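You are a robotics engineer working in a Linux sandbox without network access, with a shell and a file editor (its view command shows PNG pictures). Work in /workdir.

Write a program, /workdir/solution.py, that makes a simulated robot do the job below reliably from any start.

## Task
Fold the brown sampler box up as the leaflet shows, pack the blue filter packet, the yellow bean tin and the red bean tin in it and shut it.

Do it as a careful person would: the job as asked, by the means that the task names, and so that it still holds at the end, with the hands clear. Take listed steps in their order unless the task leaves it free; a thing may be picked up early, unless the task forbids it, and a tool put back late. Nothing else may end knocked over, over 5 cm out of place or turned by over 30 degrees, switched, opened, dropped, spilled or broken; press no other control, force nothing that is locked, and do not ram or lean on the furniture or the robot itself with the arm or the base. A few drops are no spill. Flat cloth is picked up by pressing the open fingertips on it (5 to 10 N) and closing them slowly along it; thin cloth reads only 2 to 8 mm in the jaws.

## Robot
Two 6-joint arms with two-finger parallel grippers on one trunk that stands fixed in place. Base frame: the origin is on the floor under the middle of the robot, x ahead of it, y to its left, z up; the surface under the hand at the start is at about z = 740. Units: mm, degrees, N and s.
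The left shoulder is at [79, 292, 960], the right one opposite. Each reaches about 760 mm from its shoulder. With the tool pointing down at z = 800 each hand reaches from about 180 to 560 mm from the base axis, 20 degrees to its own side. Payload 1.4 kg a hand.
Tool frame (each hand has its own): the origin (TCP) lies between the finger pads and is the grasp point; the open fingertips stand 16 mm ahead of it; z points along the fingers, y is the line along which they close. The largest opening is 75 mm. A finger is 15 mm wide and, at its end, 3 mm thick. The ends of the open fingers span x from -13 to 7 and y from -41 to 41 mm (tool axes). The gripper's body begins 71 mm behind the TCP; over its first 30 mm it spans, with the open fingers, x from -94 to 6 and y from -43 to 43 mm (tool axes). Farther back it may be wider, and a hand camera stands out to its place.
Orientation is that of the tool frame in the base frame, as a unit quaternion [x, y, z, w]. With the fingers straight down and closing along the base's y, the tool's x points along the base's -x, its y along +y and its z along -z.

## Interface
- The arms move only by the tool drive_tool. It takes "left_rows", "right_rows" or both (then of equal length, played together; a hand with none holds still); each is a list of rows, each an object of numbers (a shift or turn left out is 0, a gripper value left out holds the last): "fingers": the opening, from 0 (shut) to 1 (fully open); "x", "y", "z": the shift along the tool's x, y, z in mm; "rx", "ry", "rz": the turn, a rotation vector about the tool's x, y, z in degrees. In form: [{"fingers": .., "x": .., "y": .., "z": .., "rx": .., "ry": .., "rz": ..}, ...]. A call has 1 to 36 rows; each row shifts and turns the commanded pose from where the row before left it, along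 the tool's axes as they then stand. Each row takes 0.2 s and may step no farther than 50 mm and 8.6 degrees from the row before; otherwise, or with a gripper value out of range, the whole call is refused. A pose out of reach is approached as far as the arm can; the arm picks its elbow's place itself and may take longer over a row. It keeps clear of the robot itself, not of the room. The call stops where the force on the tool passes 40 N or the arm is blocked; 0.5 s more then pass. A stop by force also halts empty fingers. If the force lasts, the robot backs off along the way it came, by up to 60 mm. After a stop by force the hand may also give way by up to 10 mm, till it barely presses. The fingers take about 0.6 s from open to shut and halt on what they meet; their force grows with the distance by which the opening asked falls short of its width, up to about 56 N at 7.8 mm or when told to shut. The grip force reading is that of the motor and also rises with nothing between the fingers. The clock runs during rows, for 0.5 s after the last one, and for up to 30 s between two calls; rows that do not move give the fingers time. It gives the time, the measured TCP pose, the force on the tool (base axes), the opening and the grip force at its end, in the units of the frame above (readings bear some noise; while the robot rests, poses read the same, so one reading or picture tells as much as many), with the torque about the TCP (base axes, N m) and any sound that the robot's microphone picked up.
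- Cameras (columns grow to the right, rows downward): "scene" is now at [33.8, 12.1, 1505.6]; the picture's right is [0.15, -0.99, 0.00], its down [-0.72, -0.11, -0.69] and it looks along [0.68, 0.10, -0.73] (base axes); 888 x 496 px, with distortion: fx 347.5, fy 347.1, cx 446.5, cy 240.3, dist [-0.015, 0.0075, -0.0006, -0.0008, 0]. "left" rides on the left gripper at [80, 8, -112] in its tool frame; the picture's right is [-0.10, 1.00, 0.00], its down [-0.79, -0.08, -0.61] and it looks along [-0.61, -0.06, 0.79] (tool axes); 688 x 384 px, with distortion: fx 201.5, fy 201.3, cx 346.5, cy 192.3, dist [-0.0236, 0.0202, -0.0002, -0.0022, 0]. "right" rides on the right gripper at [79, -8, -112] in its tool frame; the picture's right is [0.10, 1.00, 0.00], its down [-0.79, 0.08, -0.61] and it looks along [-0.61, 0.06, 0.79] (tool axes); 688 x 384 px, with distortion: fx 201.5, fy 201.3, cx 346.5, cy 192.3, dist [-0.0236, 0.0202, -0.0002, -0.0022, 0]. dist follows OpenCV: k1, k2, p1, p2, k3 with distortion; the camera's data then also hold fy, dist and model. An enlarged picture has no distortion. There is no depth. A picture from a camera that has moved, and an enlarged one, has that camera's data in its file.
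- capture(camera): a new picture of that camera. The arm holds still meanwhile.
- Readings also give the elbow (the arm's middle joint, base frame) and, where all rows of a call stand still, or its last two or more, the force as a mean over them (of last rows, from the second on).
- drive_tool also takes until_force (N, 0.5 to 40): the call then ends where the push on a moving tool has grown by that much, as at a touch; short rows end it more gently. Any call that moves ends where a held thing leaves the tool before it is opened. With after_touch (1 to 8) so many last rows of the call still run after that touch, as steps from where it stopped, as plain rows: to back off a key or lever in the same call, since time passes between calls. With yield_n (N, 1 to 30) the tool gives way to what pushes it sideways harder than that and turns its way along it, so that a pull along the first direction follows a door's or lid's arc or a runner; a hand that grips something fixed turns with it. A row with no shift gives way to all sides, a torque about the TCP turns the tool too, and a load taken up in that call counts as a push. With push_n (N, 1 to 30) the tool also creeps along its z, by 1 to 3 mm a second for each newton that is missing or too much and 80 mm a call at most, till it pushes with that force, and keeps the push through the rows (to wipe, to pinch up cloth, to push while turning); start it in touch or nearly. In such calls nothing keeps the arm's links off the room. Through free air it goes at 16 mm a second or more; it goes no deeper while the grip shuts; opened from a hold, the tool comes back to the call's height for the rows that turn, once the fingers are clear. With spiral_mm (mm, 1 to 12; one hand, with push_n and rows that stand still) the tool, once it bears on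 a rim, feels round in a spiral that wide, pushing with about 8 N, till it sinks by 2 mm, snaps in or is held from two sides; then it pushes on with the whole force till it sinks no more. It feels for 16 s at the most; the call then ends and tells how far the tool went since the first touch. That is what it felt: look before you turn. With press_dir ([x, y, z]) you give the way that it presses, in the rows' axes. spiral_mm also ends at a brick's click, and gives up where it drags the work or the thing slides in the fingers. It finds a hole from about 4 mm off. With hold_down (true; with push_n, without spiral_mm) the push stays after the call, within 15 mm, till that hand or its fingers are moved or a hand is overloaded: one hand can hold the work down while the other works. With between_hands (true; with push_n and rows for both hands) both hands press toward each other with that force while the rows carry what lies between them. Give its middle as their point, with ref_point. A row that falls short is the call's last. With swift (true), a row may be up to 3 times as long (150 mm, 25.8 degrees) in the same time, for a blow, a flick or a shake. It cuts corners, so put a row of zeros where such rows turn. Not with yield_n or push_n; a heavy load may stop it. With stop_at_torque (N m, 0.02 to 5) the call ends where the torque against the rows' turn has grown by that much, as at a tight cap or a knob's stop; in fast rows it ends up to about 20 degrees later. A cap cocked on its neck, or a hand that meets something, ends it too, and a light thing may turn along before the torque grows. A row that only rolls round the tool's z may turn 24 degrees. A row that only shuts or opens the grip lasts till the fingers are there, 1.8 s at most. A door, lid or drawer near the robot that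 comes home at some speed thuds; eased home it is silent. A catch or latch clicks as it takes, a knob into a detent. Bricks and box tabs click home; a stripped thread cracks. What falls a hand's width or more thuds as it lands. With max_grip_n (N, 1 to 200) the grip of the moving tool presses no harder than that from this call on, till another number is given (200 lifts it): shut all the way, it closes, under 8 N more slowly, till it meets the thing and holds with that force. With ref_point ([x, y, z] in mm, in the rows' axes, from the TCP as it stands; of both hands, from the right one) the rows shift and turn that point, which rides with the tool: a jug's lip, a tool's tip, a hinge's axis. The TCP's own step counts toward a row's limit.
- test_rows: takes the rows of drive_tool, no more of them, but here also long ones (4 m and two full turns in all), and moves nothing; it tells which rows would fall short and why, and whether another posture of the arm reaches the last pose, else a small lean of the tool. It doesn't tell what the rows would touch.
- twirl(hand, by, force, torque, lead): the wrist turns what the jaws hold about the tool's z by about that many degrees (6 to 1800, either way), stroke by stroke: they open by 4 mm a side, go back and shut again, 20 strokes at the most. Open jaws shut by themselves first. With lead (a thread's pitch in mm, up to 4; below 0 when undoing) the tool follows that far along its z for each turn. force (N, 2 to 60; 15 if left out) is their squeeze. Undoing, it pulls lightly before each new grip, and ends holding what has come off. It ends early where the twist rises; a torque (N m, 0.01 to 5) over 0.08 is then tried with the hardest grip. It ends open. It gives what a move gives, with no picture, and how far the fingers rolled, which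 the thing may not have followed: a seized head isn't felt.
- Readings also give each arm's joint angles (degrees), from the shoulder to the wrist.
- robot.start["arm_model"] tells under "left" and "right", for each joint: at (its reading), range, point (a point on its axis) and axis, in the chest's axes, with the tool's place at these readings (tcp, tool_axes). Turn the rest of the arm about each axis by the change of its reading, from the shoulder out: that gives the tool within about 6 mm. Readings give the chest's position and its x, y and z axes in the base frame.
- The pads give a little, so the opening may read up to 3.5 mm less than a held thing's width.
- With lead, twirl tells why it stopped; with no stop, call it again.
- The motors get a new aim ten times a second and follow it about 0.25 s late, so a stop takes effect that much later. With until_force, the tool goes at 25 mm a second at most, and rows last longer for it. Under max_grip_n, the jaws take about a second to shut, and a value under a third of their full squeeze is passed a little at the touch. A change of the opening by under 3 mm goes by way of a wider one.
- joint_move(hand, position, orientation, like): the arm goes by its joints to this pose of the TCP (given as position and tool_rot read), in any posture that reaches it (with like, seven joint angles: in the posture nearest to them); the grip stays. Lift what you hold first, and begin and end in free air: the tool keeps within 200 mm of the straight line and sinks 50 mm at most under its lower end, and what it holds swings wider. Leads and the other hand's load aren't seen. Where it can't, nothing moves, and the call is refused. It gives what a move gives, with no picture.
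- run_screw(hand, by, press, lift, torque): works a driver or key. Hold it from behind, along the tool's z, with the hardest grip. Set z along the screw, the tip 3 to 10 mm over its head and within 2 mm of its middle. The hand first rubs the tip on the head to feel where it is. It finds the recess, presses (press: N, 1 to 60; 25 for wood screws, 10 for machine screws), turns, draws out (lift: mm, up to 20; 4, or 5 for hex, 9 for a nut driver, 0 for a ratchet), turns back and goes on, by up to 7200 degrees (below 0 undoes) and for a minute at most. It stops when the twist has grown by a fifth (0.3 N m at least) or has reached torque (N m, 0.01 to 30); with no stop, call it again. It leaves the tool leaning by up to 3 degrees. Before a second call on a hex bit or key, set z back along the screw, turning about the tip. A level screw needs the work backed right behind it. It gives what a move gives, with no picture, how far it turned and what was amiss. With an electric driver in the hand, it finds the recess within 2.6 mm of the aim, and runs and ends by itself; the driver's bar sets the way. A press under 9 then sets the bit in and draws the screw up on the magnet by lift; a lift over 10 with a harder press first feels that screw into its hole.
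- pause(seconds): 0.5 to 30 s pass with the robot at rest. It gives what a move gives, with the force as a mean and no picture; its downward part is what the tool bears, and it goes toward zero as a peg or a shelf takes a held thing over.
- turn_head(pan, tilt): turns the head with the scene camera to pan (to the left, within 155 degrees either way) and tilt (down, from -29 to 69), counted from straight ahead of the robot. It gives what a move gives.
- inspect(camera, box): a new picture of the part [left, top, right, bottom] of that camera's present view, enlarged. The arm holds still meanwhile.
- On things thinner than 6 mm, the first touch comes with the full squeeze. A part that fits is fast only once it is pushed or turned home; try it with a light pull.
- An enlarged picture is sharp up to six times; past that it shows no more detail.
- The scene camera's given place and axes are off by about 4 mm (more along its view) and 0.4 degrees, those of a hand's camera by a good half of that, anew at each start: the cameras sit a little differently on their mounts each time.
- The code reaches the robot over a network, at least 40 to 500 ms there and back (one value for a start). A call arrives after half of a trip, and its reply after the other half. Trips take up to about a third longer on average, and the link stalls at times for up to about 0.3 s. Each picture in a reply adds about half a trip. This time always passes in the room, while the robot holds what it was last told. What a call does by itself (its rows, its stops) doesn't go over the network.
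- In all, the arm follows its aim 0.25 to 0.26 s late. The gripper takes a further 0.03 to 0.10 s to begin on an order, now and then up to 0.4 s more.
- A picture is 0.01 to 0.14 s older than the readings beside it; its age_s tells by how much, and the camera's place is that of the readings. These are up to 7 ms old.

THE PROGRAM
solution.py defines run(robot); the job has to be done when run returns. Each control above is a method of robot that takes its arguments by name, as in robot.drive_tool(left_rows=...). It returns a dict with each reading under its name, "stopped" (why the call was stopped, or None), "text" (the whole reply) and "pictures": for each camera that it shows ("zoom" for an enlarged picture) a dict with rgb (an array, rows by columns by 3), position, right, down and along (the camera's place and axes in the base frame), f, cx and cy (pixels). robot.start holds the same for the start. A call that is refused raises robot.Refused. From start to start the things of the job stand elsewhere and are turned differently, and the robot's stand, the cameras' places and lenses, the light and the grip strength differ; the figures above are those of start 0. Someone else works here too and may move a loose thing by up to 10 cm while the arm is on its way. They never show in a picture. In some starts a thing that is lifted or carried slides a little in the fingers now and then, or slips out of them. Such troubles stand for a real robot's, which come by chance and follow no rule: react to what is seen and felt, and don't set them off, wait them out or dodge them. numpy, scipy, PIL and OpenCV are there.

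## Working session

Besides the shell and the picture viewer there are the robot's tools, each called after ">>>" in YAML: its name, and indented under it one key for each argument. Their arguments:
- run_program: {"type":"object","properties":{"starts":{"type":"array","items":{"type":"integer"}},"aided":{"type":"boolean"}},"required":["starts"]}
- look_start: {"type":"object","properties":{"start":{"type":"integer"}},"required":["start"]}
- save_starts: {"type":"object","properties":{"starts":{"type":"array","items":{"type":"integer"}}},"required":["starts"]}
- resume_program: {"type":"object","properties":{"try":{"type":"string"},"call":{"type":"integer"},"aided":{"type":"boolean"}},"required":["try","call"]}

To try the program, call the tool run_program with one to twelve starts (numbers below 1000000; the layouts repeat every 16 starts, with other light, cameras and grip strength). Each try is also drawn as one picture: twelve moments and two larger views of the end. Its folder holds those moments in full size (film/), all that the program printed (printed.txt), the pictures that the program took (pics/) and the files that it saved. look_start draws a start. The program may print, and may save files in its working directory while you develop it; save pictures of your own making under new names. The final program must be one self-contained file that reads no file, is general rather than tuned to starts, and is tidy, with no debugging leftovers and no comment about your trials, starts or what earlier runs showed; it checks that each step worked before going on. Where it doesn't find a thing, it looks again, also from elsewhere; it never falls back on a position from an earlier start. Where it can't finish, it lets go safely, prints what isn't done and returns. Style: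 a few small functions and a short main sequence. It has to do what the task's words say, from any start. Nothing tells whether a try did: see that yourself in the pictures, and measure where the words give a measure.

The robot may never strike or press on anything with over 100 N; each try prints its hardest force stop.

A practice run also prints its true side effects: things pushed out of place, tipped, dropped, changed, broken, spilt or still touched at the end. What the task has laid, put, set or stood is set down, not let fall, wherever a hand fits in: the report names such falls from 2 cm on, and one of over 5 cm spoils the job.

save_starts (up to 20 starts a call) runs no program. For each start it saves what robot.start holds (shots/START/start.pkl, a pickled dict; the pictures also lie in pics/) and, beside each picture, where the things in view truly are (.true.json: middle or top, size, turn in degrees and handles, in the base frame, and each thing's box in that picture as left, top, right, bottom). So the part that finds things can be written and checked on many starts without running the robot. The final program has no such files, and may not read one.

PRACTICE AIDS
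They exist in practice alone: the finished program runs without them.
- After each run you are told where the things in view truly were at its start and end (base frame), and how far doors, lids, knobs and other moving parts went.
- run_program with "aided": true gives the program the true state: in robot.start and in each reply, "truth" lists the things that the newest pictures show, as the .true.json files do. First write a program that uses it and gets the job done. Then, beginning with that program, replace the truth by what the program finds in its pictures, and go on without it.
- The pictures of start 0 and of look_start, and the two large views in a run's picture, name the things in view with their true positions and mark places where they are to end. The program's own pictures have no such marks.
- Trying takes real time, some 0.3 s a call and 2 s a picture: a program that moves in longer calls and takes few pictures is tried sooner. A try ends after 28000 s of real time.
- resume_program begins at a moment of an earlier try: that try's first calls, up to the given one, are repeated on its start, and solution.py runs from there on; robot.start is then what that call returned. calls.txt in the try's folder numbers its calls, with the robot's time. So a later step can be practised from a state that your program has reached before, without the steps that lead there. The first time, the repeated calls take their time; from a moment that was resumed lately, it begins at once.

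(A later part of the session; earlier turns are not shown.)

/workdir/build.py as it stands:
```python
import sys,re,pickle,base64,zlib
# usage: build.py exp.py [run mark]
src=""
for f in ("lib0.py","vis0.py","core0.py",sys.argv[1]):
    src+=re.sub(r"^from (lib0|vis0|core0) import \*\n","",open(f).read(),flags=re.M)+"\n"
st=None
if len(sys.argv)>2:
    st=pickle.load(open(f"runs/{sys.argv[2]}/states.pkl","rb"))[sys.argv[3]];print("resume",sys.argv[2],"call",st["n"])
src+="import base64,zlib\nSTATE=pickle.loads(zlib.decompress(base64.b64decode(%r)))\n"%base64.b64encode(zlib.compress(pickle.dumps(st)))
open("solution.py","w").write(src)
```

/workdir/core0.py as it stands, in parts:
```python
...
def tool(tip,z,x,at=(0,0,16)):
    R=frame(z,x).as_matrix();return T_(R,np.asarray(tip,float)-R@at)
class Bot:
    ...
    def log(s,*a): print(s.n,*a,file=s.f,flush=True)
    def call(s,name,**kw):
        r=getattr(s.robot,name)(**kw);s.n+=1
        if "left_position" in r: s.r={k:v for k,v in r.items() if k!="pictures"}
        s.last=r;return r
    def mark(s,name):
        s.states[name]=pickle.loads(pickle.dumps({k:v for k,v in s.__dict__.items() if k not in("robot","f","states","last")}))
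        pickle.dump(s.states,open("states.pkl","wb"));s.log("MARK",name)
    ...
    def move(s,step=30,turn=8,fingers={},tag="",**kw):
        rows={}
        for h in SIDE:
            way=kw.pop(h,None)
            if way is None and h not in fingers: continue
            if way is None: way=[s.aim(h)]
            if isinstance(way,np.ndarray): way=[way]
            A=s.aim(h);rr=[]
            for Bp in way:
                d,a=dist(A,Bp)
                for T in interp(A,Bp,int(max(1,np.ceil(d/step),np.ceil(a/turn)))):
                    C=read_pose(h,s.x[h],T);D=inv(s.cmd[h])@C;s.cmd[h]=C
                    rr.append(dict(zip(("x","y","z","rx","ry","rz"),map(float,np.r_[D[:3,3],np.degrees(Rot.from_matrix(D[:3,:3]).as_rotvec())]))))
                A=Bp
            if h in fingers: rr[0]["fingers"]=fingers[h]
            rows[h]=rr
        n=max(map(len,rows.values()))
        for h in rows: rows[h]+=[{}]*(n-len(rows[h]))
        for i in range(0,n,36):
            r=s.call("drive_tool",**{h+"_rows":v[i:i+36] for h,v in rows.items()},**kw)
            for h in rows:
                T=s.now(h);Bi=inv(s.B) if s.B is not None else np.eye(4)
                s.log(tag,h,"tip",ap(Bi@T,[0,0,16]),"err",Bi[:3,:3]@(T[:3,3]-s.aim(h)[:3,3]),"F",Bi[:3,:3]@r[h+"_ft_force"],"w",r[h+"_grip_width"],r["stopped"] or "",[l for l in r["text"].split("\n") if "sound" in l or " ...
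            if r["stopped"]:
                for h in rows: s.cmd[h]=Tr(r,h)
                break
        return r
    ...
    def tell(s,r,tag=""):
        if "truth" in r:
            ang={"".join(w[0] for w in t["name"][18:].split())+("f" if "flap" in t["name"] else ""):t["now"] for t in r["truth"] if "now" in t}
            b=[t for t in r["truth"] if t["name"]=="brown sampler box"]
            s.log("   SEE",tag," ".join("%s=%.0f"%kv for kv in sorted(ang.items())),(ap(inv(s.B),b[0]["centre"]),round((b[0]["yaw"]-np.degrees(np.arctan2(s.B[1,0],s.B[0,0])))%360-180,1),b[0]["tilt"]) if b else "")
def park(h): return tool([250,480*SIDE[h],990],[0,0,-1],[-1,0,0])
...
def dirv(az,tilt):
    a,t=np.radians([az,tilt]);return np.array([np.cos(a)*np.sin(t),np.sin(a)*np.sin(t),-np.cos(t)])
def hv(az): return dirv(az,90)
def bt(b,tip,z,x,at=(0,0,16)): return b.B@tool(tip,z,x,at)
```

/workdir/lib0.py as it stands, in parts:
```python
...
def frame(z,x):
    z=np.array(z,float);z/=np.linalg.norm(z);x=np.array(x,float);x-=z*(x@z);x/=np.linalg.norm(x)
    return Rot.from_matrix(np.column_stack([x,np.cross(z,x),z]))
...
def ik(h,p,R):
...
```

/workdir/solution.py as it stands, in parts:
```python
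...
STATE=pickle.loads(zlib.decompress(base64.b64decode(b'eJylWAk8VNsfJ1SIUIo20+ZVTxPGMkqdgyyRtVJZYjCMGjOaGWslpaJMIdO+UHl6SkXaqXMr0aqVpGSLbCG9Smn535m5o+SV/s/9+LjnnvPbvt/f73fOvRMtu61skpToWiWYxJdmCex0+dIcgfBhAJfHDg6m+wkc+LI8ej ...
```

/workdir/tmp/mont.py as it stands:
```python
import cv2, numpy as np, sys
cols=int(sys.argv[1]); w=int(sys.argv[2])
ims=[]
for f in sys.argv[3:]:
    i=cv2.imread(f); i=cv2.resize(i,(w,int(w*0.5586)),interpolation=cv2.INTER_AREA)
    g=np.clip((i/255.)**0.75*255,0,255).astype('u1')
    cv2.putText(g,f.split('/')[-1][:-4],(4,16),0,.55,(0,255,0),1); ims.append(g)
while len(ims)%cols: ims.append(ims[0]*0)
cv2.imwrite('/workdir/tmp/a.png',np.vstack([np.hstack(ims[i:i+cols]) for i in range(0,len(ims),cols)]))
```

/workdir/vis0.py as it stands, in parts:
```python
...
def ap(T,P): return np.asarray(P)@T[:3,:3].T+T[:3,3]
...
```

```bash
cd /workdir; d=$(ls -d runs/* | tail -1); echo $d; cat $d/log.txt;  python3 tmp/mont.py 4 440 $(ls $d/pics/*zoom.png | tail -13)
```

```text
runs/007_start6
49  left tip [44.5 51.7 62. ] err [-0.5  1.7  2. ] F [-5.4  4.2 -1.2] w 0.0  
50 z8 left tip [45.  50.8 10.2] err [-0.   0.8  2.1] F [-0.7  1.1  1.8] w 0.0  
51 z5 left tip [44.6 51.1  6.9] err [-0.4  1.1  1.9] F [-0.3 -1.   1.5] w 0.0  
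52 z3 left tip [44.8 51.4  4.5] err [-0.3  1.3  1.6] F [-0.5  0.3  2. ] w 0.0  
53 z1 left tip [44.3 50.9  1.9] err [-0.8  0.9  0.9] F [ 2.  -2.2  1.2] w 0.0  
54 z-1 left tip [44.2 51.4  1.3] err [-0.8  1.3  2.4] F [-1.3  0.8  2.8] w 0.0  
55 z-3 left tip [44.1 51.5  0.6] err [-0.9  1.4  3.7] F [-2.   1.4  4.9] w 0.0  
56 z-5 left tip [43.6 50.9  0.2] err [-1.4  0.9  5.3] F [-4.5  2.9  7. ] w 0.0  
57 z-7 left tip [43.8 51.  -0.3] err [-1.2  1.   6.8] F [-1.7  1.8  8.9] w 0.0  
58  right tip [-150.8  -40.6   59.1] err [-0.7 -0.6 -0.9] F [-0.1  0.7  0.7] w 0.0  
59 z6 right tip [-150.6  -39.9    5.5] err [-0.6  0.1 -0.5] F [-1.  -0.9  1.3] w 0.0  
60 z3 right tip [-150.6  -39.8    2.3] err [-0.6  0.1 -0.7] F [-0.6  1.2  1.3] w 0.0  
61 z1 right tip [-150.5  -40.5    0.2] err [-0.5 -0.5 -0.8] F [-2.4 -0.1  3.8] w 0.0  
62 z-1 right tip [-150.3  -40.9   -0.2] err [-0.4 -0.8  0.8] F [-6.7  0.1 14.6] w 0.0  
63    SEE  bw=0 fw=0 iw=-0 lbe=0 lfe=0 ls=0 rbe=0 rfe=0 rlw=-0 rs=0 wt=-0 (array([-0.2, -0.6,  1. ]), np.float64(0.3), 0)
64 x-146 right tip [-150.   -41.5   -0.3] err [-3.9 -1.5  0.8] F [-16.4   2.8  19.7] w 0.0  
65 x-143 right tip [-149.6  -42.    -0.5] err [-6.4 -1.8  0.7] F [-20.2   3.5  28. ] w 0.0  
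66 x-140 right tip [-147.4  -42.4    0.8] err [-7.1 -2.2  2. ] F [-0.9  0.5  1.2] w 0.0 stopped in row 2 (right hand): the force on the tool passed its limit at 46 N (the readings are from after the stop); the commanded pose is now the measured one 
67 x-137 right tip [-147.1  -42.7    0.5] err [-9.7 -2.4  1.8] F [-5.3  2.6  6.5] w 0.0 stopped in row 4 (right hand): the force on the tool passed its limit at 45 N (the readings are from after the stop); the commanded pose is now the measured one 
68    SEE  bw=0 fw=0 iw=-0 lbe=0 lfe=0 ls=0 rbe=0 rfe=0 rlw=0 rs=0 wt=-0 (array([ 0.8, -0.5,  1. ]), np.float64(0.3), 0)
68 MARK edge
69 up right tip [-137.2  -41.1    4.4] err [-1.1 -0.9  0.4] F [-0.3 -0.   0.4] w 0.0  
70    SEE  bw=0 fw=0 iw=-0 lbe=0 lfe=0 ls=0 rbe=0 rfe=0 rlw=0 rs=0 wt=-0 (array([ 0.8, -0.5,  1. ]), np.float64(0.3), 0)
71 up right tip [-133.8  -41.2   10.8] err [ 0.1 -1.2  0.8] F [ 0.5  0.  -1.8] w 0.0  
72    SEE  bw=0 fw=0 iw=-0 lbe=0 lfe=0 ls=0 rbe=0 rfe=0 rlw=0 rs=0 wt=-0 (array([ 0.8, -0.5,  1. ]), np.float64(0.3), 0)
73 up right tip [-130.2  -41.2   18.2] err [-0.3 -1.1  0.2] F [ 0.8  1.8 -2.4] w 0.0  
74    SEE  bw=0 fw=0 iw=-0 lbe=0 lfe=0 ls=0 rbe=0 rfe=0 rlw=0 rs=0 wt=-0 (array([ 0.8, -0.5,  1. ]), np.float64(0.3), 0)
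75 a60 right tip [-110.4  -41.1   37.1] err [-0.5 -1.   0.9] F [-0.2  0.5 -2. ] w 0.0  
76    SEE  bw=0 fw=0 iw=-0 lbe=0 lfe=0 ls=0 rbe=0 rfe=0 rlw=0 rs=0 wt=-0 (array([ 0.8, -0.5,  1. ]), np.float64(0.3), 0)
77 back right tip [-137.   -41.1   10.6] err [-0.4 -1.1  1.3] F [ 0.7 -0.5  1.7] w 0.0  
78    SEE  bw=0 fw=0 iw=-0 lbe=0 lfe=0 ls=0 rbe=0 rfe=0 rlw=0 rs=0 wt=-0 (array([ 0.8, -0.5,  1. ]), np.float64(0.3), 0)
79 a90 right tip [-91.1 -41.1  42.3] err [-0.7 -1.   0.8] F [-1.3 -0.5 -1.8] w 0.0  
80    SEE  bw=0 fw=0 iw=-0 lbe=0 lfe=0 ls=0 rbe=0 rfe=0 rlw=0 rs=0 wt=-0 (array([ 0.8, -0.5,  1. ]), np.float64(0.3), 0)
81 back right tip [-131.   -41.2   29. ] err [-0.7 -1.1 -0.1] F [1.6 0.7 1. ] w 0.0  
82    SEE  bw=0 fw=0 iw=-0 lbe=0 lfe=0 ls=0 rbe=0 rfe=0 rlw=0 rs=0 wt=-0 (array([ 0.8, -0.5,  1. ]), np.float64(0.3), 0)
83 a110 right tip [-76.8 -41.1  41.4] err [-0.4 -1.1  2.2] F [-1.9 -2.   1.7] w 0.0  
84    SEE  bw=0 fw=0 iw=-0 lbe=0 lfe=0 ls=0 rbe=0 rfe=0 rlw=0 rs=0 wt=-0 (array([ 0.8, -0.5,  1. ]), np.float64(0.3), 0)
85 back right tip [-119.4  -39.    40. ] err [1.4 0.9 0.7] F [ 1.7  0.8 -0.9] w 0.0  
86    SEE  bw=0 fw=0 iw=-0 lbe=0 lfe=0 ls=0 rbe=0 rfe=0 rlw=0 rs=0 wt=-0 (array([ 0.8, -0.5,  1. ]), np.float64(0.3), 0)
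87 a130 right tip [-64.1 -41.8  33.1] err [-0.3 -1.6  1. ] F [-2.1 -0.9  1.5] w 0.0  
88    SEE  bw=0 fw=0 iw=-0 lbe=0 lfe=0 ls=0 rbe=0 rfe=0 rlw=0 rs=0 wt=-0 (array([ 0.8, -0.5,  1. ]), np.float64(0.3), 0)
89 back right tip [-108.2  -39.6   46.9] err [0.1 0.4 1.2] F [ 2.   1.3 -0.9] w 0.0  
90    SEE  bw=0 fw=0 iw=-0 lbe=0 lfe=0 ls=0 rbe=0 rfe=0 rlw=0 rs=0 wt=-0 (array([ 0.8, -0.5,  1. ]), np.float64(0.3), 0)
```

View /workdir/tmp/a.png

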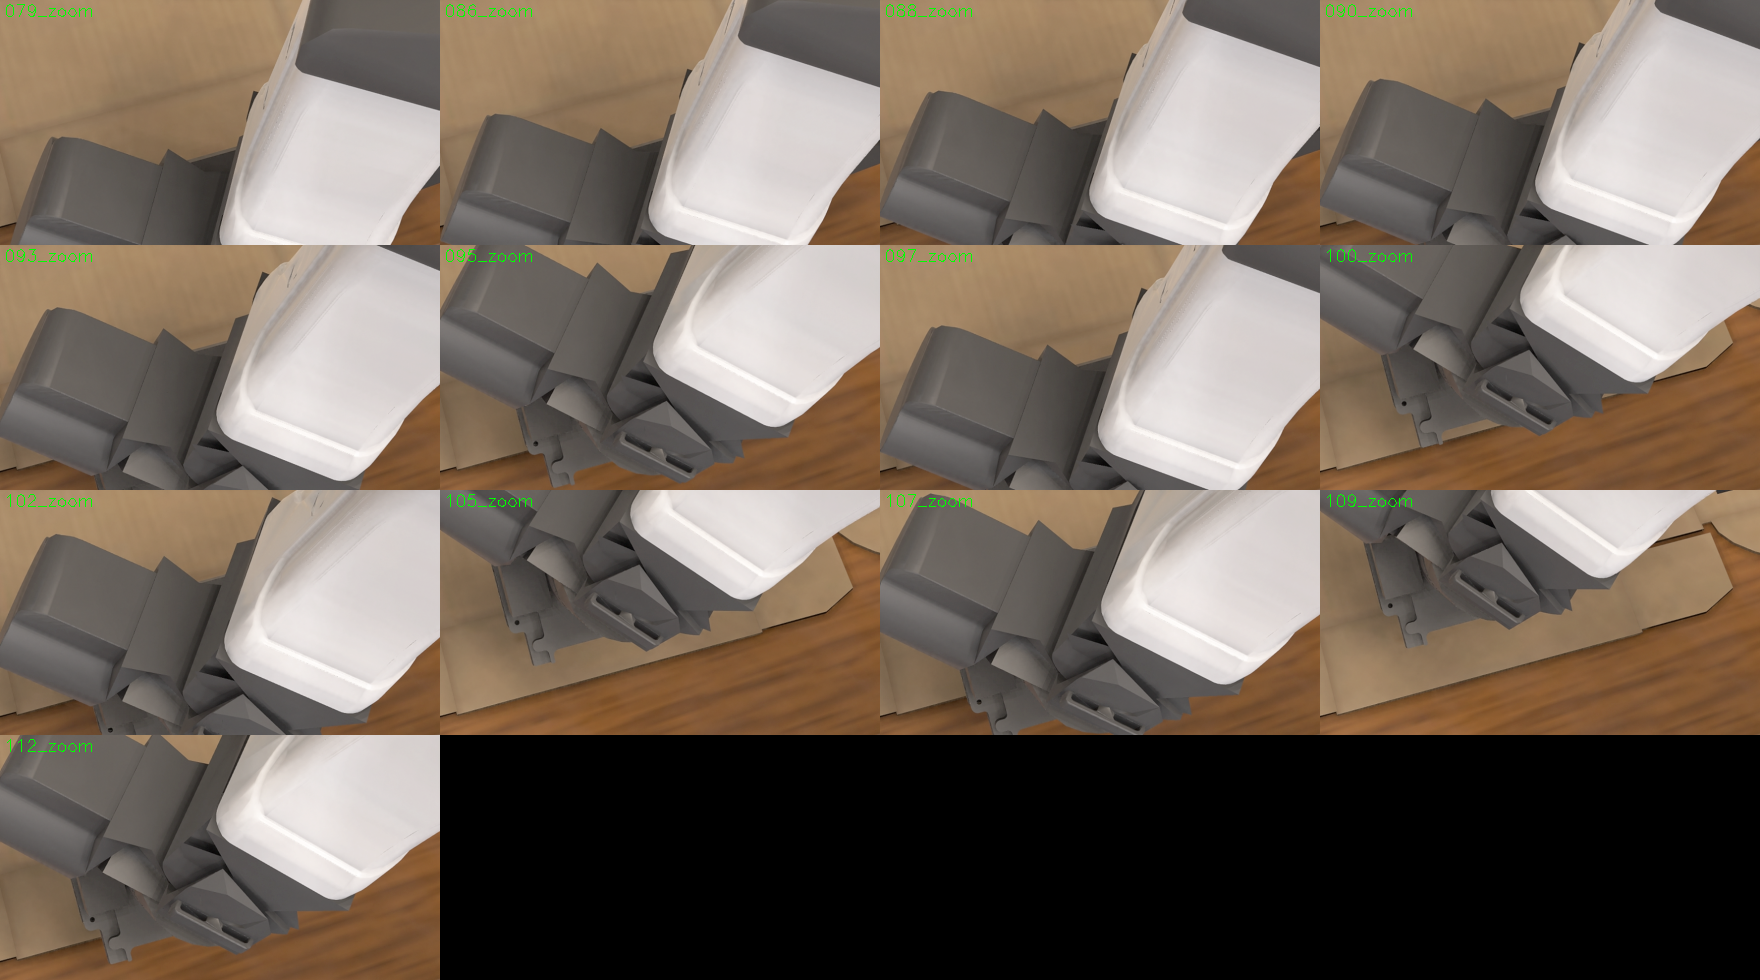

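```bash
cd /workdir; cat >> core0.py <<'EOF'
def peek(b,h,tag="",box=[200,90,490,252]):
    r=b.call("inspect",camera=h,box=box);b.tell(r,tag);return r
EOF
sed -i 's/(ap(inv(s.B),b\[0\]\["centre"\]),round((b\[0\]\["yaw"\]-np.degrees(np.arctan2(s.B\[1,0\],s.B\[0,0\])))%360-180,1),b\[0\]\["tilt"\]) if b/"| %s %.0f %s"%(ap(inv(s.B),b[0]["centre"]),(b[0]["yaw"]-np.degrees(np.arctan2(s.B[1,0],s.B[0,0])))%360-180,b[0]["tilt"]) if b/' core0.py
cat > e2.py <<'EOF'
def run(robot):
    b=Bot(robot,STATE)
    hold=lambda z:bt(b,[45,50,z],dirv(-45,30),hv(135))
    b.move(left=hold(60),step=40)
    b.move(left=hold(-8),step=10)
    P=lambda x,z,t=8:bt(b,[x,-40,z],dirv(0,t),hv(-90),at=(0,37.5,16))
    b.move(right=P(-143,60),step=40,fingers={"right":1})
    for z in (4,1,-0.5): b.move(right=P(-142.5,z),step=10,tag="z%d"%z)
    peek(b,"right")
    for x in (-140,-137,-134): b.move(right=P(x,-.5),step=3,tag="x%d"%x)
    peek(b,"right")
    b.mark("edge")
    for x,z in ((-134,4),(-133,10),(-130,18)):
        b.move(right=P(x,z),step=2,tag="up");peek(b,"right")
    for a in (60,90,110,130):
        r=40;t=np.radians(a)
        b.move(right=P(-86.5-r*np.cos(t)-1.5*np.sin(t),1.5+r*np.sin(t)),step=5,tag="a%d"%a);peek(b,"right")
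        b.move(right=P(-86.5-r*np.cos(t-1)-10,1.5+r*np.sin(t-1)+6),step=5,tag="back");peek(b,"right")
EOF
python3 build.py e2.py 006_start6 cal; python3 -c "
from core0 import *
print(frame(dirv(0,8),hv(-90)).as_matrix())"
```

```text
resume 006_start6 call 48
[[ 0.  -1.   0.1]
 [-1.   0.   0. ]
 [ 0.  -0.1 -1. ]]
```

>>> resume_program:
  try: "006_start6"
  call: 48
  aided: true

```text
start 6: the program ran to its end; ended at 123 s after 33 calls; force stops 0; side effects: sampler is still touched; picture: runs/008_start6/film.png
truly, at the start (base frame, mm): brown sampler box middle [429.0, -128.0, 741.0], turned 177.0 degrees; blue filter packet middle [647.0, -15.0, 749.0], turned -3.0 degrees; brown sampler box inside top [429.0, -130.0, 743.0], turned 177.0 degrees; yellow bean tin middle [262.0, 92.0, 750.0], turned 103.0 degrees; red bean tin middle [657.0, 79.0, 750.0], turned -140.0 degrees; brown sampler box right side middle [316.0, -122.0, 741.0], turned to 0.0 degrees (shut 90.0, open 0.0); brown sampler box right back ear middle [310.0, -239.0, 741.0], turned to 0.0 degrees (shut 90.0, open 0.0); brown sampler box back wall middle [423.0, -246.0, 741.0], turned to -0.0 degrees (shut 90.0, open 0.0); brown sampler box right front ear middle [323.0, -5.0, 741.0], turned to -0.0 degrees (shut 90.0, open 0.0); brown sampler box front wall middle [436.0, -10.0, 741.0], turned to -0.0 degrees (shut 90.0, open 0.0); brown sampler box left side middle [542.0, -135.0, 741.0], turned to 0.0 degrees (shut 90.0, open 0.0); brown sampler box left back ear middle [535.0, -252.0, 741.0], turned to 0.0 degrees (shut 90.0, open 0.0); brown sampler box right lid wing middle [313.0, -357.0, 741.0], turned to 0.0 degrees (shut 90.0, open 0.0); brown sampler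 box inner wall middle [439.0, 49.0, 741.0], turned to -0.0 degrees (shut 90.0, open 0.0); brown sampler box wall top middle [438.0, 20.0, 741.0], turned to -0.0 degrees (shut 90.0, open 0.0); brown sampler box lid middle [416.0, -359.0, 741.0], turned to 0.0 degrees (shut 90.0, open 0.0)
truly, at the end (base frame, mm): brown sampler box middle [431.0, -130.0, 741.0], turned 177.0 degrees; blue filter packet middle [647.0, -15.0, 749.0], turned -3.0 degrees; brown sampler box inside top [431.0, -132.0, 743.0], turned 177.0 degrees; yellow bean tin middle [262.0, 92.0, 750.0], turned 103.0 degrees; red bean tin middle [657.0, 79.0, 750.0], turned -140.0 degrees; brown sampler box right side middle [318.0, -124.0, 741.0], turned to 0.0 degrees (shut 90.0, open 0.0); brown sampler box front wall middle [438.0, -12.0, 741.0], turned to 0.0 degrees (shut 90.0, open 0.0); brown sampler box right back ear middle [312.0, -241.0, 742.0], turned to 0.0 degrees (shut 90.0, open 0.0); brown sampler box left side middle [544.0, -136.0, 742.0], turned to 0.0 degrees (shut 90.0, open 0.0); brown sampler box left front ear middle [551.0, -19.0, 742.0], turned to 0.0 degrees (shut 90.0, open 0.0); brown sampler box wall top middle [439.0, 18.0, 742.0], turned to -0.0 degrees (shut 90.0, open 0.0); brown sampler box inner wall middle [441.0, 47.0, 742.0], turned to -0.0 degrees (shut 90.0, open 0.0); brown sampler box right front ear middle [325.0, -7.0, 742.0], turned to 0.0 degrees (shut 90.0, open 0.0); brown sampler box back wall middle [425.0, -248.0, 741.0], turned to 0.0 degrees (shut 90.0, open 0.0); brown sampler box left back ear middle [538.0, -254.0, 742.0], turned to 0.0 degrees (shut 90.0, open 0.0); brown sampler box right lid wing middle [316.0, -359.0, 742.0], turned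 to 0.0 degrees (shut 90.0, open 0.0)
truly, parts that move: brown sampler box right side turns from 90 (shut) to 0 (open) degrees: 0 at the start, 0 to 0 on the way, 0 at the end; brown sampler box right back ear turns from 90 (shut) to 0 (open) degrees: 0 at the start, 0 to 0 on the way, 0 at the end; brown sampler box back wall turns from 90 (shut) to 0 (open) degrees: -0 at the start, -0 to -0 on the way, 0 at the end; brown sampler box right front ear turns from 90 (shut) to 0 (open) degrees: -0 at the start, -0 to -0 on the way, 0 at the end; brown sampler box front wall turns from 90 (shut) to 0 (open) degrees: -0 at the start, -0 to -0 on the way, 0 at the end; brown sampler box left side turns from 90 (shut) to 0 (open) degrees: 0 at the start, 0 to 0 on the way, 0 at the end; brown sampler box left back ear turns from 90 (shut) to 0 (open) degrees: 0 at the start, 0 to 0 on the way, 0 at the end; brown sampler box right lid wing turns from 90 (shut) to 0 (open) degrees: 0 at the start, 0 to 0 on the way, 0 at the end
```

```bash
cd /workdir; d=$(ls -d runs/* | tail -1); echo $d; cat $d/log.txt;  python3 tmp/mont.py 4 440 $(ls $d/pics/*zoom.png | tail -12)
```

```text
runs/008_start6
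49  left tip [45.4 50.1 62.5] err [0.4 0.1 2.5] F [-5.7  4.4 -1.2] w 0.0  
50  left tip [44.3 50.4 -0.4] err [-0.6  0.4  7.7] F [-4.6  3.9  9.8] w 0.0  
51  right tip [-107.4  -41.1   65.5] err [-1.4 -1.1  0.3] F [-1.2 -1.7  0.2] w 75.0  
52 z4 right tip [-105.8  -39.8    9.6] err [-0.4  0.2  0.4] F [-1.3  1.2  1.7] w 75.0  
53 z1 right tip [-106.1  -40.3    7. ] err [-0.7 -0.3  0.8] F [ 0.6 -0.2  0.4] w 75.0  
54 z0 right tip [-106.2  -39.9    5.8] err [-0.7  0.   1.1] F [-0.3  0.8  0.9] w 75.0  
55    SEE  bw=0 fw=0 iw=-0 lbe=0 lfe=0 ls=0 rbe=0 rfe=0 rlw=-0 rs=0 wt=-0 | [ 0.8 -0.5  1. ] 0 0
56 x-140 right tip [-102.7  -39.6    5.5] err [0.2 0.3 0.8] F [-1.7 -1.9  0.8] w 75.0  
57 x-137 right tip [-100.2  -39.4    5.7] err [-0.4  0.5  1. ] F [-1.6 -1.9  1.2] w 75.0  
58 x-134 right tip [-99.6 -41.5   5.7] err [-2.7 -1.5  1. ] F [-2.5 -1.   1.6] w 75.0  
59    SEE  bw=0 fw=0 iw=-0 lbe=0 lfe=0 ls=0 rbe=0 rfe=0 rlw=0 rs=0 wt=-0 | [ 0.8 -0.5  1. ] 0 0
59 MARK edge
60 up right tip [-98.  -40.3   8.3] err [-1.  -0.2 -0.8] F [ 0.2  0.7 -1.8] w 75.0  
61    SEE  bw=0 fw=0 iw=-0 lbe=0 lfe=0 ls=0 rbe=0 rfe=0 rlw=0 rs=-0 wt=-0 | [ 0.8 -0.5  1. ] 0 0
62 up right tip [-96.3 -40.3  13.5] err [-0.4 -0.3 -1.6] F [ 0.9  0.6 -3.1] w 75.0  
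63    SEE  bw=0 fw=0 iw=-0 lbe=0 lfe=0 ls=0 rbe=0 rfe=0 rlw=0 rs=-0 wt=-0 | [ 0.8 -0.5  1. ] 0 0
64 up right tip [-95.6 -40.5  16.8] err [-2.7 -0.5 -6.4] F [ 0.3  0.1 -0.8] w 75.0  
65    SEE  bw=0 fw=0 iw=-0 lbe=0 lfe=0 ls=0 rbe=0 rfe=0 rlw=0 rs=0 wt=-0 | [ 0.8 -0.5  1. ] 0 0
66 a60 right tip [-95.5 -40.4  16.9] err [-24.8  -0.4 -24.4] F [ 0.   1.4 -1.4] w 75.0  
67    SEE  bw=0 fw=0 iw=-0 lbe=0 lfe=0 ls=0 rbe=0 rfe=0 rlw=0 rs=0 wt=-0 | [ 0.8 -0.5  1. ] 0 0
68 back right tip [-115.5  -42.3    0.9] err [-16.6  -1.8 -13.8] F [ 2.1  2.6 30.2] w 74.3  
69    SEE  bw=0 fw=0 iw=-0 lbe=0 lfe=0 ls=0 rbe=0 rfe=0 rlw=0 rs=0 wt=-0 | [ 0.8 -0.5  1. ] 0 0
70 a90 right tip [-94.5 -40.6  11.2] err [-43.7  -0.6 -35.5] F [-0.6 -1.  -0.4] w 75.0  
71    SEE  bw=0 fw=0 iw=-0 lbe=0 lfe=0 ls=0 rbe=0 rfe=0 rlw=0 rs=0 wt=-0 | [ 0.8 -0.5  1. ] 0 0
72 back right tip [-121.5  -40.     5.4] err [-29.4   0.3 -29. ] F [ 3.9  0.6 17.8] w 74.4  
73    SEE  bw=0 fw=0 iw=-0 lbe=0 lfe=0 ls=0 rbe=0 rfe=0 rlw=0 rs=0 wt=-0 | [ 0.8 -0.5  1. ] 0 0
74 a110 right tip [-95.  -41.1   6.4] err [-57.8  -1.  -37.8] F [-2.  -1.7  0.9] w 74.9  
75    SEE  bw=0 fw=0 iw=-0 lbe=0 lfe=0 ls=0 rbe=0 rfe=0 rlw=0 rs=-0 wt=-0 | [ 1.9 -1.5  1. ] 0 0
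76 back right tip [-139.3  -41.7    6.7] err [-55.6  -1.6 -37.8] F [ 1.5  1.5 -1.7] w 74.9  
77    SEE  bw=0 fw=0 iw=-0 lbe=0 lfe=0 ls=0 rbe=0 rfe=0 rlw=0 rs=-0 wt=-0 | [ 1.9 -1.5  1. ] 0 0
78 a130 right tip [-108.3  -41.6    1.1] err [-82.5  -1.6 -36.1] F [-5.9  1.1  5.6] w 74.9  
79    SEE  bw=0 fw=0 iw=-0 lbe=0 lfe=0 ls=0 rbe=0 rfe=0 rlw=0 rs=-0 wt=-0 | [ 1.9 -1.5  1. ] 0 0
80 back right tip [-138.3  -38.8   14.7] err [-66.9   1.2 -36.1] F [ 2.1  1.8 -1.5] w 74.9  
81    SEE  bw=0 fw=0 iw=-0 lbe=0 lfe=0 ls=0 rbe=0 rfe=0 rlw=0 rs=-0 wt=-0 | [ 1.9 -1.5  1. ] 0 0
```

View /workdir/tmp/a.png

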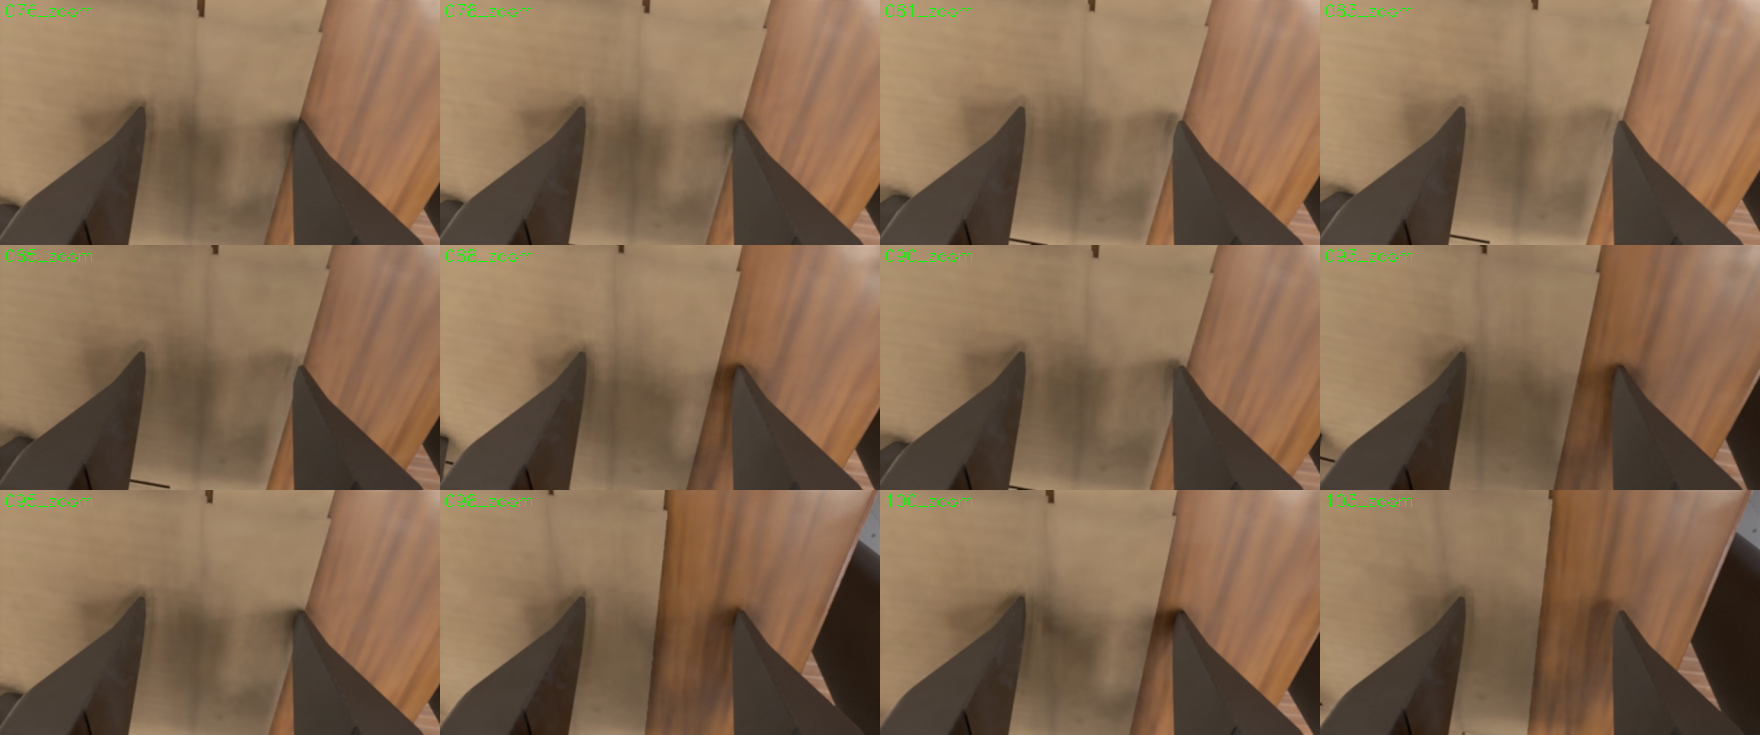

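```bash
cd /workdir; d=runs/008_start6; cat $d/calls.txt | sed -n 58,70p; ls $d/film; python3 tmp/mont.py 2 700 $(ls $d/film/* | tail -6|head -2)
python3 - <<'EOF'
import re
s=open('core0.py').read()
s=s.replace('''[l for l in r["text"].split("\\n") if "sound" in l or "heard" in l] or "")''','''"")
            odd=[l for l in r["text"].split("\\n") if not l.startswith(("t:","left_","right_","chest","head pan","left joints allow","right joints allow"))]
            if odd: s.log("   TEXT",odd)''')
open('core0.py','w').write(s)
EOF
```

```text
58 93.0 s drive_tool
59 93.3 s inspect
60 94.8 s drive_tool
61 95.1 s inspect
62 96.8 s drive_tool
63 97.1 s inspect
64 99.0 s drive_tool
65 99.2 s inspect
66 100.4 s drive_tool
67 100.6 s inspect
68 103.2 s drive_tool
69 103.4 s inspect
70 106.0 s drive_tool
00_73s.png
01_80s.png
02_85s.png
03_85s.png
04_91s.png
05_97s.png
06_103s.png
07_109s.png
08_116s.png
09_116s.png
10_122s.png
11_123s.png
```

View /workdir/tmp/a.png

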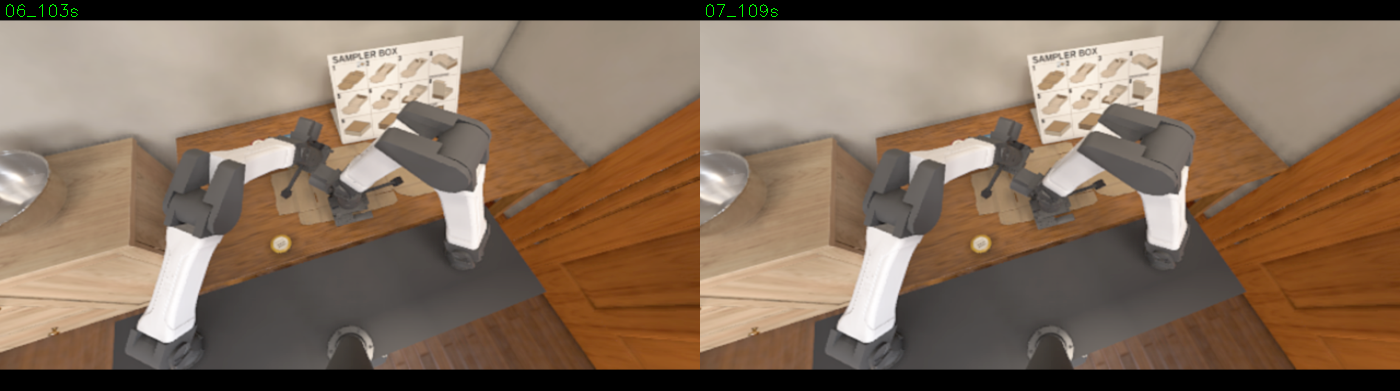

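```bash
cd /workdir; cat > e2.py <<'EOF'
def run(robot):
    b=Bot(robot,STATE)
    hold=lambda z:bt(b,[50,65,z],dirv(-65,52),hv(-65))*1
    hold=lambda z:bt(b,[50,65,z],dirv(-65,52),[0,0,-1.] if False else -hv(-65)*0+dirv(-65,52-90))
    b.move(left=hold(60),step=40)
    b.move(left=hold(-12),step=10)
    P=lambda x,z,t=8:bt(b,[x,-50,z],dirv(0,t),hv(-90),at=(0,37.5,16))
    b.move(right=P(-143,60),step=40,fingers={"right":1})
    for z in (4,0,-2): b.move(right=P(-142.5,z),step=10,tag="z%d"%z)
    for x in (-138,-134,-130,-126): b.move(right=P(x,-1.5),step=3,tag="x%d"%x)
    peek(b,"right")
    b.mark("edge")
    for x,z in ((-126,4),(-125,10),(-122,18)):
        b.move(right=P(x,z),step=2,tag="up");peek(b,"right")
    for a in (60,90,110,130):
        r=40;t=np.radians(a)
        b.move(right=P(-86.5-r*np.cos(t)-1.5*np.sin(t),1.5+r*np.sin(t)),step=5,tag="a%d"%a);peek(b,"right")
        b.move(right=P(-86.5-r*np.cos(t-1)-10,1.5+r*np.sin(t-1)+6),step=5,tag="back");peek(b,"right")
EOF
python3 - <<'EOF'
from core0 import *
import pickle
st=pickle.load(open('runs/006_start6/states.pkl','rb'))['cal']
for x in (dirv(-65,52-90),dirv(-65,52+90)):
    T=st['B']@tool([50,65,0],dirv(-65,52),x);print(x,ik('left',T[:3,3],T[:3,:3]),ap(T,[[80,0,-112],[-94,0,-71]]))
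EOF
```

```text
[-0.3  0.6 -0.8] [ 34.2  52.8  97.  -16.6  63.8 -22.6] [[427.2  73.1 755.8]
 [478.9 -56.4 867.6]]
[ 0.3 -0.6  0.8] [ 30.   59.5 107.1 -31.7  60.8 154.1] [[463.7 -18.4 881.8]
 [436.   51.1 719.5]]
```

```bash
cd /workdir; sed -i '/hv(-65))\*1/d; s/^    hold=lambda.*/    hold=lambda z:bt(b,[50,65,z],dirv(-75,50),hv(15))/' e2.py; python3 - <<'EOF'
from core0 import *
import pickle
st=pickle.load(open('runs/006_start6/states.pkl','rb'))['cal']
T=st['B']@tool([50,65,0],dirv(-75,50),hv(15));print(ik('left',T[:3,3],T[:3,:3]),ap(T,[[80,0,-112],[-94,0,-71]]))
T=st['B']@tool([50,65,0],dirv(-75,50),hv(195));print(ik('left',T[:3,3],T[:3,:3]),ap(T,[[80,0,-112],[-94,0,-71]]))
EOF
sed -i 's/hv(15))/hv(195))/' e2.py; python3 build.py e2.py 006_start6 cal
```

```text
[  34.2   52.9  105.5  -19.    57.8 -121.9] [[541.2  45.9 822.3]
 [377.2 -20.3 795.9]]
[26.8 62.7 81.7 -1.  53.2 51.1] [[384.5  13.4 822.3]
 [561.3  18.  795.9]]
resume 006_start6 call 48
```

>>> resume_program:
  try: "006_start6"
  call: 48
  aided: true

```text
start 6: the program ran to its end; ended at 126 s after 33 calls; force stops 0; side effects: sampler is still touched; picture: runs/009_start6/film.png
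truly, at the start (base frame, mm): brown sampler box middle [429.0, -128.0, 741.0], turned 177.0 degrees; blue filter packet middle [647.0, -15.0, 749.0], turned -3.0 degrees; brown sampler box inside top [429.0, -130.0, 743.0], turned 177.0 degrees; yellow bean tin middle [262.0, 92.0, 750.0], turned 103.0 degrees; red bean tin middle [657.0, 79.0, 750.0], turned -140.0 degrees; brown sampler box right side middle [316.0, -122.0, 741.0], turned to 0.0 degrees (shut 90.0, open 0.0); brown sampler box right back ear middle [310.0, -239.0, 741.0], turned to 0.0 degrees (shut 90.0, open 0.0); brown sampler box back wall middle [423.0, -246.0, 741.0], turned to -0.0 degrees (shut 90.0, open 0.0); brown sampler box right front ear middle [323.0, -5.0, 741.0], turned to -0.0 degrees (shut 90.0, open 0.0); brown sampler box front wall middle [436.0, -10.0, 741.0], turned to -0.0 degrees (shut 90.0, open 0.0); brown sampler box left side middle [542.0, -135.0, 741.0], turned to 0.0 degrees (shut 90.0, open 0.0); brown sampler box left back ear middle [535.0, -252.0, 741.0], turned to 0.0 degrees (shut 90.0, open 0.0); brown sampler box right lid wing middle [313.0, -357.0, 741.0], turned to 0.0 degrees (shut 90.0, open 0.0); brown sampler box inner wall middle [439.0, 49.0, 741.0], turned to -0.0 degrees (shut 90.0, open 0.0); brown sampler box wall top middle [438.0, 20.0, 741.0], turned to -0.0 degrees (shut 90.0, open 0.0); brown sampler box lid middle [416.0, -359.0, 741.0], turned to 0.0 degrees (shut 90.0, open 0.0)
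truly, at the end (base frame, mm): brown sampler box middle [434.0, -131.0, 741.0], turned 179.0 degrees; blue filter packet middle [647.0, -15.0, 749.0], turned -3.0 degrees; brown sampler box inside top [434.0, -133.0, 743.0], turned 179.0 degrees; yellow bean tin middle [262.0, 92.0, 750.0], turned 103.0 degrees; red bean tin middle [657.0, 79.0, 750.0], turned -140.0 degrees; brown sampler box front wall middle [435.0, -13.0, 741.0], turned to 0.0 degrees (shut 90.0, open 0.0); brown sampler box left front ear middle [548.0, -15.0, 742.0], turned to 0.0 degrees (shut 90.0, open 0.0); brown sampler box wall top middle [436.0, 17.0, 742.0], turned to -0.0 degrees (shut 90.0, open 0.0); brown sampler box right side middle [321.0, -130.0, 742.0], turned to 0.0 degrees (shut 90.0, open 0.0); brown sampler box right back ear middle [320.0, -247.0, 742.0], turned to 0.0 degrees (shut 90.0, open 0.0); brown sampler box left side middle [547.0, -132.0, 742.0], turned to 0.0 degrees (shut 90.0, open 0.0); brown sampler box inner wall middle [436.0, 46.0, 742.0], turned to -0.0 degrees (shut 90.0, open 0.0); brown sampler box back wall middle [433.0, -249.0, 741.0], turned to 0.0 degrees (shut 90.0, open 0.0); brown sampler box right front ear middle [322.0, -12.0, 742.0], turned to 0.0 degrees (shut 90.0, open 0.0); brown sampler box right lid wing middle [329.0, -365.0, 742.0], turned to -0.0 degrees (shut 90.0, open 0.0); brown sampler box left back ear middle [546.0, -250.0, 742.0], turned to 0.0 degrees (shut 90.0, open 0.0)
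truly, parts that move: brown sampler box right side turns from 90 (shut) to 0 (open) degrees: 0 at the start, 0 to 0.1 on the way, 0 at the end; brown sampler box right back ear turns from 90 (shut) to 0 (open) degrees: 0 at the start, 0 to 0 on the way, 0 at the end; brown sampler box back wall turns from 90 (shut) to 0 (open) degrees: -0 at the start, -0 to -0 on the way, 0 at the end; brown sampler box right front ear turns from 90 (shut) to 0 (open) degrees: -0 at the start, -0 to -0 on the way, 0 at the end; brown sampler box front wall turns from 90 (shut) to 0 (open) degrees: -0 at the start, -0 to -0 on the way, 0 at the end; brown sampler box left side turns from 90 (shut) to 0 (open) degrees: 0 at the start, 0 to 0 on the way, 0 at the end; brown sampler box left back ear turns from 90 (shut) to 0 (open) degrees: 0 at the start, 0 to 0 on the way, 0 at the end; brown sampler box right lid wing turns from 90 (shut) to 0 (open) degrees: 0 at the start, 0 to 0 on the way, -0 at the end
```

```bash
cd /workdir; d=$(ls -d runs/* | tail -1); echo $d; cat $d/log.txt;  python3 tmp/mont.py 4 440 $(ls $d/pics/*zoom.png | tail -12)
```

```text
runs/009_start6
49  left tip [50.5 67.2 61.1] err [0.4 2.1 1.2] F [-5.2  2.1  0. ] w 0.0  
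50  left tip [51.6 63.2 -3.8] err [ 1.5 -1.6  8. ] F [-0.6  1.5  4.1] w 0.0  
51  right tip [-107.6  -52.    65.7] err [-1.6 -2.   0.6] F [-1.4 -1.1  0.6] w 75.0  
52 z4 right tip [-105.7  -49.5    9.8] err [-0.2  0.4  0.6] F [-1.4  0.8  2. ] w 75.0  
53 z0 right tip [-106.1  -49.9    6.3] err [-0.7  0.   1.1] F [ 0.5 -0.2  0.5] w 75.0  
54 z-2 right tip [-105.6  -50.6    3.9] err [-0.1 -0.6  0.7] F [-0.4  1.3  1.2] w 75.0  
55 x-138 right tip [-101.7  -49.7    3.7] err [-0.8  0.2  0.1] F [-1.3 -1.1  0.1] w 75.0  
56 x-134 right tip [-99.5 -51.6   4.7] err [-2.5 -1.6  1. ] F [-2.6 -1.5  0.5] w 75.0  
57 x-130 right tip [-96.5 -52.2   4.6] err [-3.4 -2.1  0.9] F [-2.1 -1.6  0.9] w 75.0  
58 x-126 right tip [-94.1 -53.2   3.7] err [-4.9 -3.1  0.1] F [-2.  -2.4 -0.5] w 75.0  
59    SEE  bw=-0 fw=0 iw=-0 lbe=0 lfe=0 ls=0 rbe=0 rfe=0 rlw=-0 rs=-0 wt=-0 | [ 4.9 -2.3  1. ] 2 0
59 MARK edge
60 up right tip [-90.9 -51.9   8.1] err [-1.8 -1.8 -1. ] F [-0.4  0.5 -2.1] w 75.0  
61    SEE  bw=-0 fw=0 iw=-0 lbe=0 lfe=0 ls=0 rbe=0 rfe=0 rlw=-0 rs=0 wt=-0 | [ 4.9 -2.3  1. ] 2 0
62 up right tip [-87.9 -50.   14.3] err [ 0.  -0.1 -0.8] F [ 0.7  1.4 -1.5] w 75.0  
63    SEE  bw=-0 fw=0 iw=-0 lbe=0 lfe=0 ls=0 rbe=0 rfe=0 rlw=-0 rs=0 wt=-0 | [ 4.9 -2.3  1. ] 2 0
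64 up right tip [-85.4 -50.1  21.9] err [-0.5 -0.2 -1.3] F [-0.4  0.6 -1.6] w 75.0  
65    SEE  bw=0 fw=0 iw=-0 lbe=0 lfe=0 ls=0 rbe=0 rfe=0 rlw=-0 rs=0 wt=-0 | [ 4.9 -2.3  1. ] 2 0
66 a60 right tip [-70.1 -50.3  40.3] err [ 0.6 -0.3 -1. ] F [ 0.4  0.4 -1.7] w 75.0  
67    SEE  bw=0 fw=0 iw=-0 lbe=0 lfe=0 ls=0 rbe=0 rfe=0 rlw=-0 rs=0 wt=-0 | [ 4.9 -2.3  1. ] 2 0
68 back right tip [-98.7 -50.4  15.6] err [ 0.7 -0.4  1. ] F [ 0.1 -0.6  1.4] w 75.0  
69    SEE  bw=0 fw=0 iw=-0 lbe=0 lfe=0 ls=0 rbe=0 rfe=0 rlw=-0 rs=0 wt=-0 | [ 4.9 -2.3  1. ] 2 0
70 a90 right tip [-48.8 -51.2  46.6] err [ 1.9 -1.2 -0.1] F [-2.1 -0.2  0.2] w 75.0  
71    SEE  bw=0 fw=0 iw=-0 lbe=0 lfe=0 ls=0 rbe=0 rfe=0 rlw=-0 rs=0 wt=-0 | [ 4.9 -2.3  1. ] 2 0
72 back right tip [-92.7 -50.4  33.7] err [ 0.4 -0.4 -0.6] F [ 2.4  1.8 -1.2] w 75.0  
73    SEE  bw=0 fw=0 iw=-0 lbe=0 lfe=0 ls=0 rbe=0 rfe=0 rlw=-0 rs=0 wt=-0 | [ 4.9 -2.3  1. ] 2 0
74 a110 right tip [-36.3 -51.6  45.8] err [ 0.7 -1.5  1.5] F [-2.5 -1.5 -0.5] w 75.0  
75    SEE  bw=0 fw=0 iw=-0 l=-0 lbe=0 lfe=0 ls=0 rbe=0 rfe=0 rs=0 wt=-0 | [ 4.9 -2.3  1. ] 2 0
76 back right tip [-84.4 -51.6  44.7] err [-0.6 -1.6  0.2] F [ 2.1  1.6 -0.7] w 75.0  
77    SEE  bw=0 fw=0 iw=-0 lbe=0 lfe=0 ls=0 rbe=0 rfe=0 rlw=-0 rs=0 wt=-0 | [ 4.9 -2.3  1. ] 2 0
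78 a130 right tip [-23.4 -51.1  38.8] err [ 1.3 -1.1  1.5] F [-2.4 -1.8  1.1] w 75.0  
79    SEE  bw=0 fw=0 iw=-0 l=-0 lbe=0 lfe=0 ls=0 rbe=0 rfe=0 rs=0 wt=-0 | [ 4.9 -2.3  1. ] 2 0
80 back right tip [-71.4 -51.2  50.1] err [ 0.  -1.2 -0.7] F [ 0.7  0.3 -1.3] w 75.0  
81    SEE  bw=0 fw=0 iw=-0 lbe=0 lfe=0 ls=0 rbe=0 rfe=0 rlw=-0 rs=0 wt=-0 | [ 4.9 -2.3  1. ] 2 0
```

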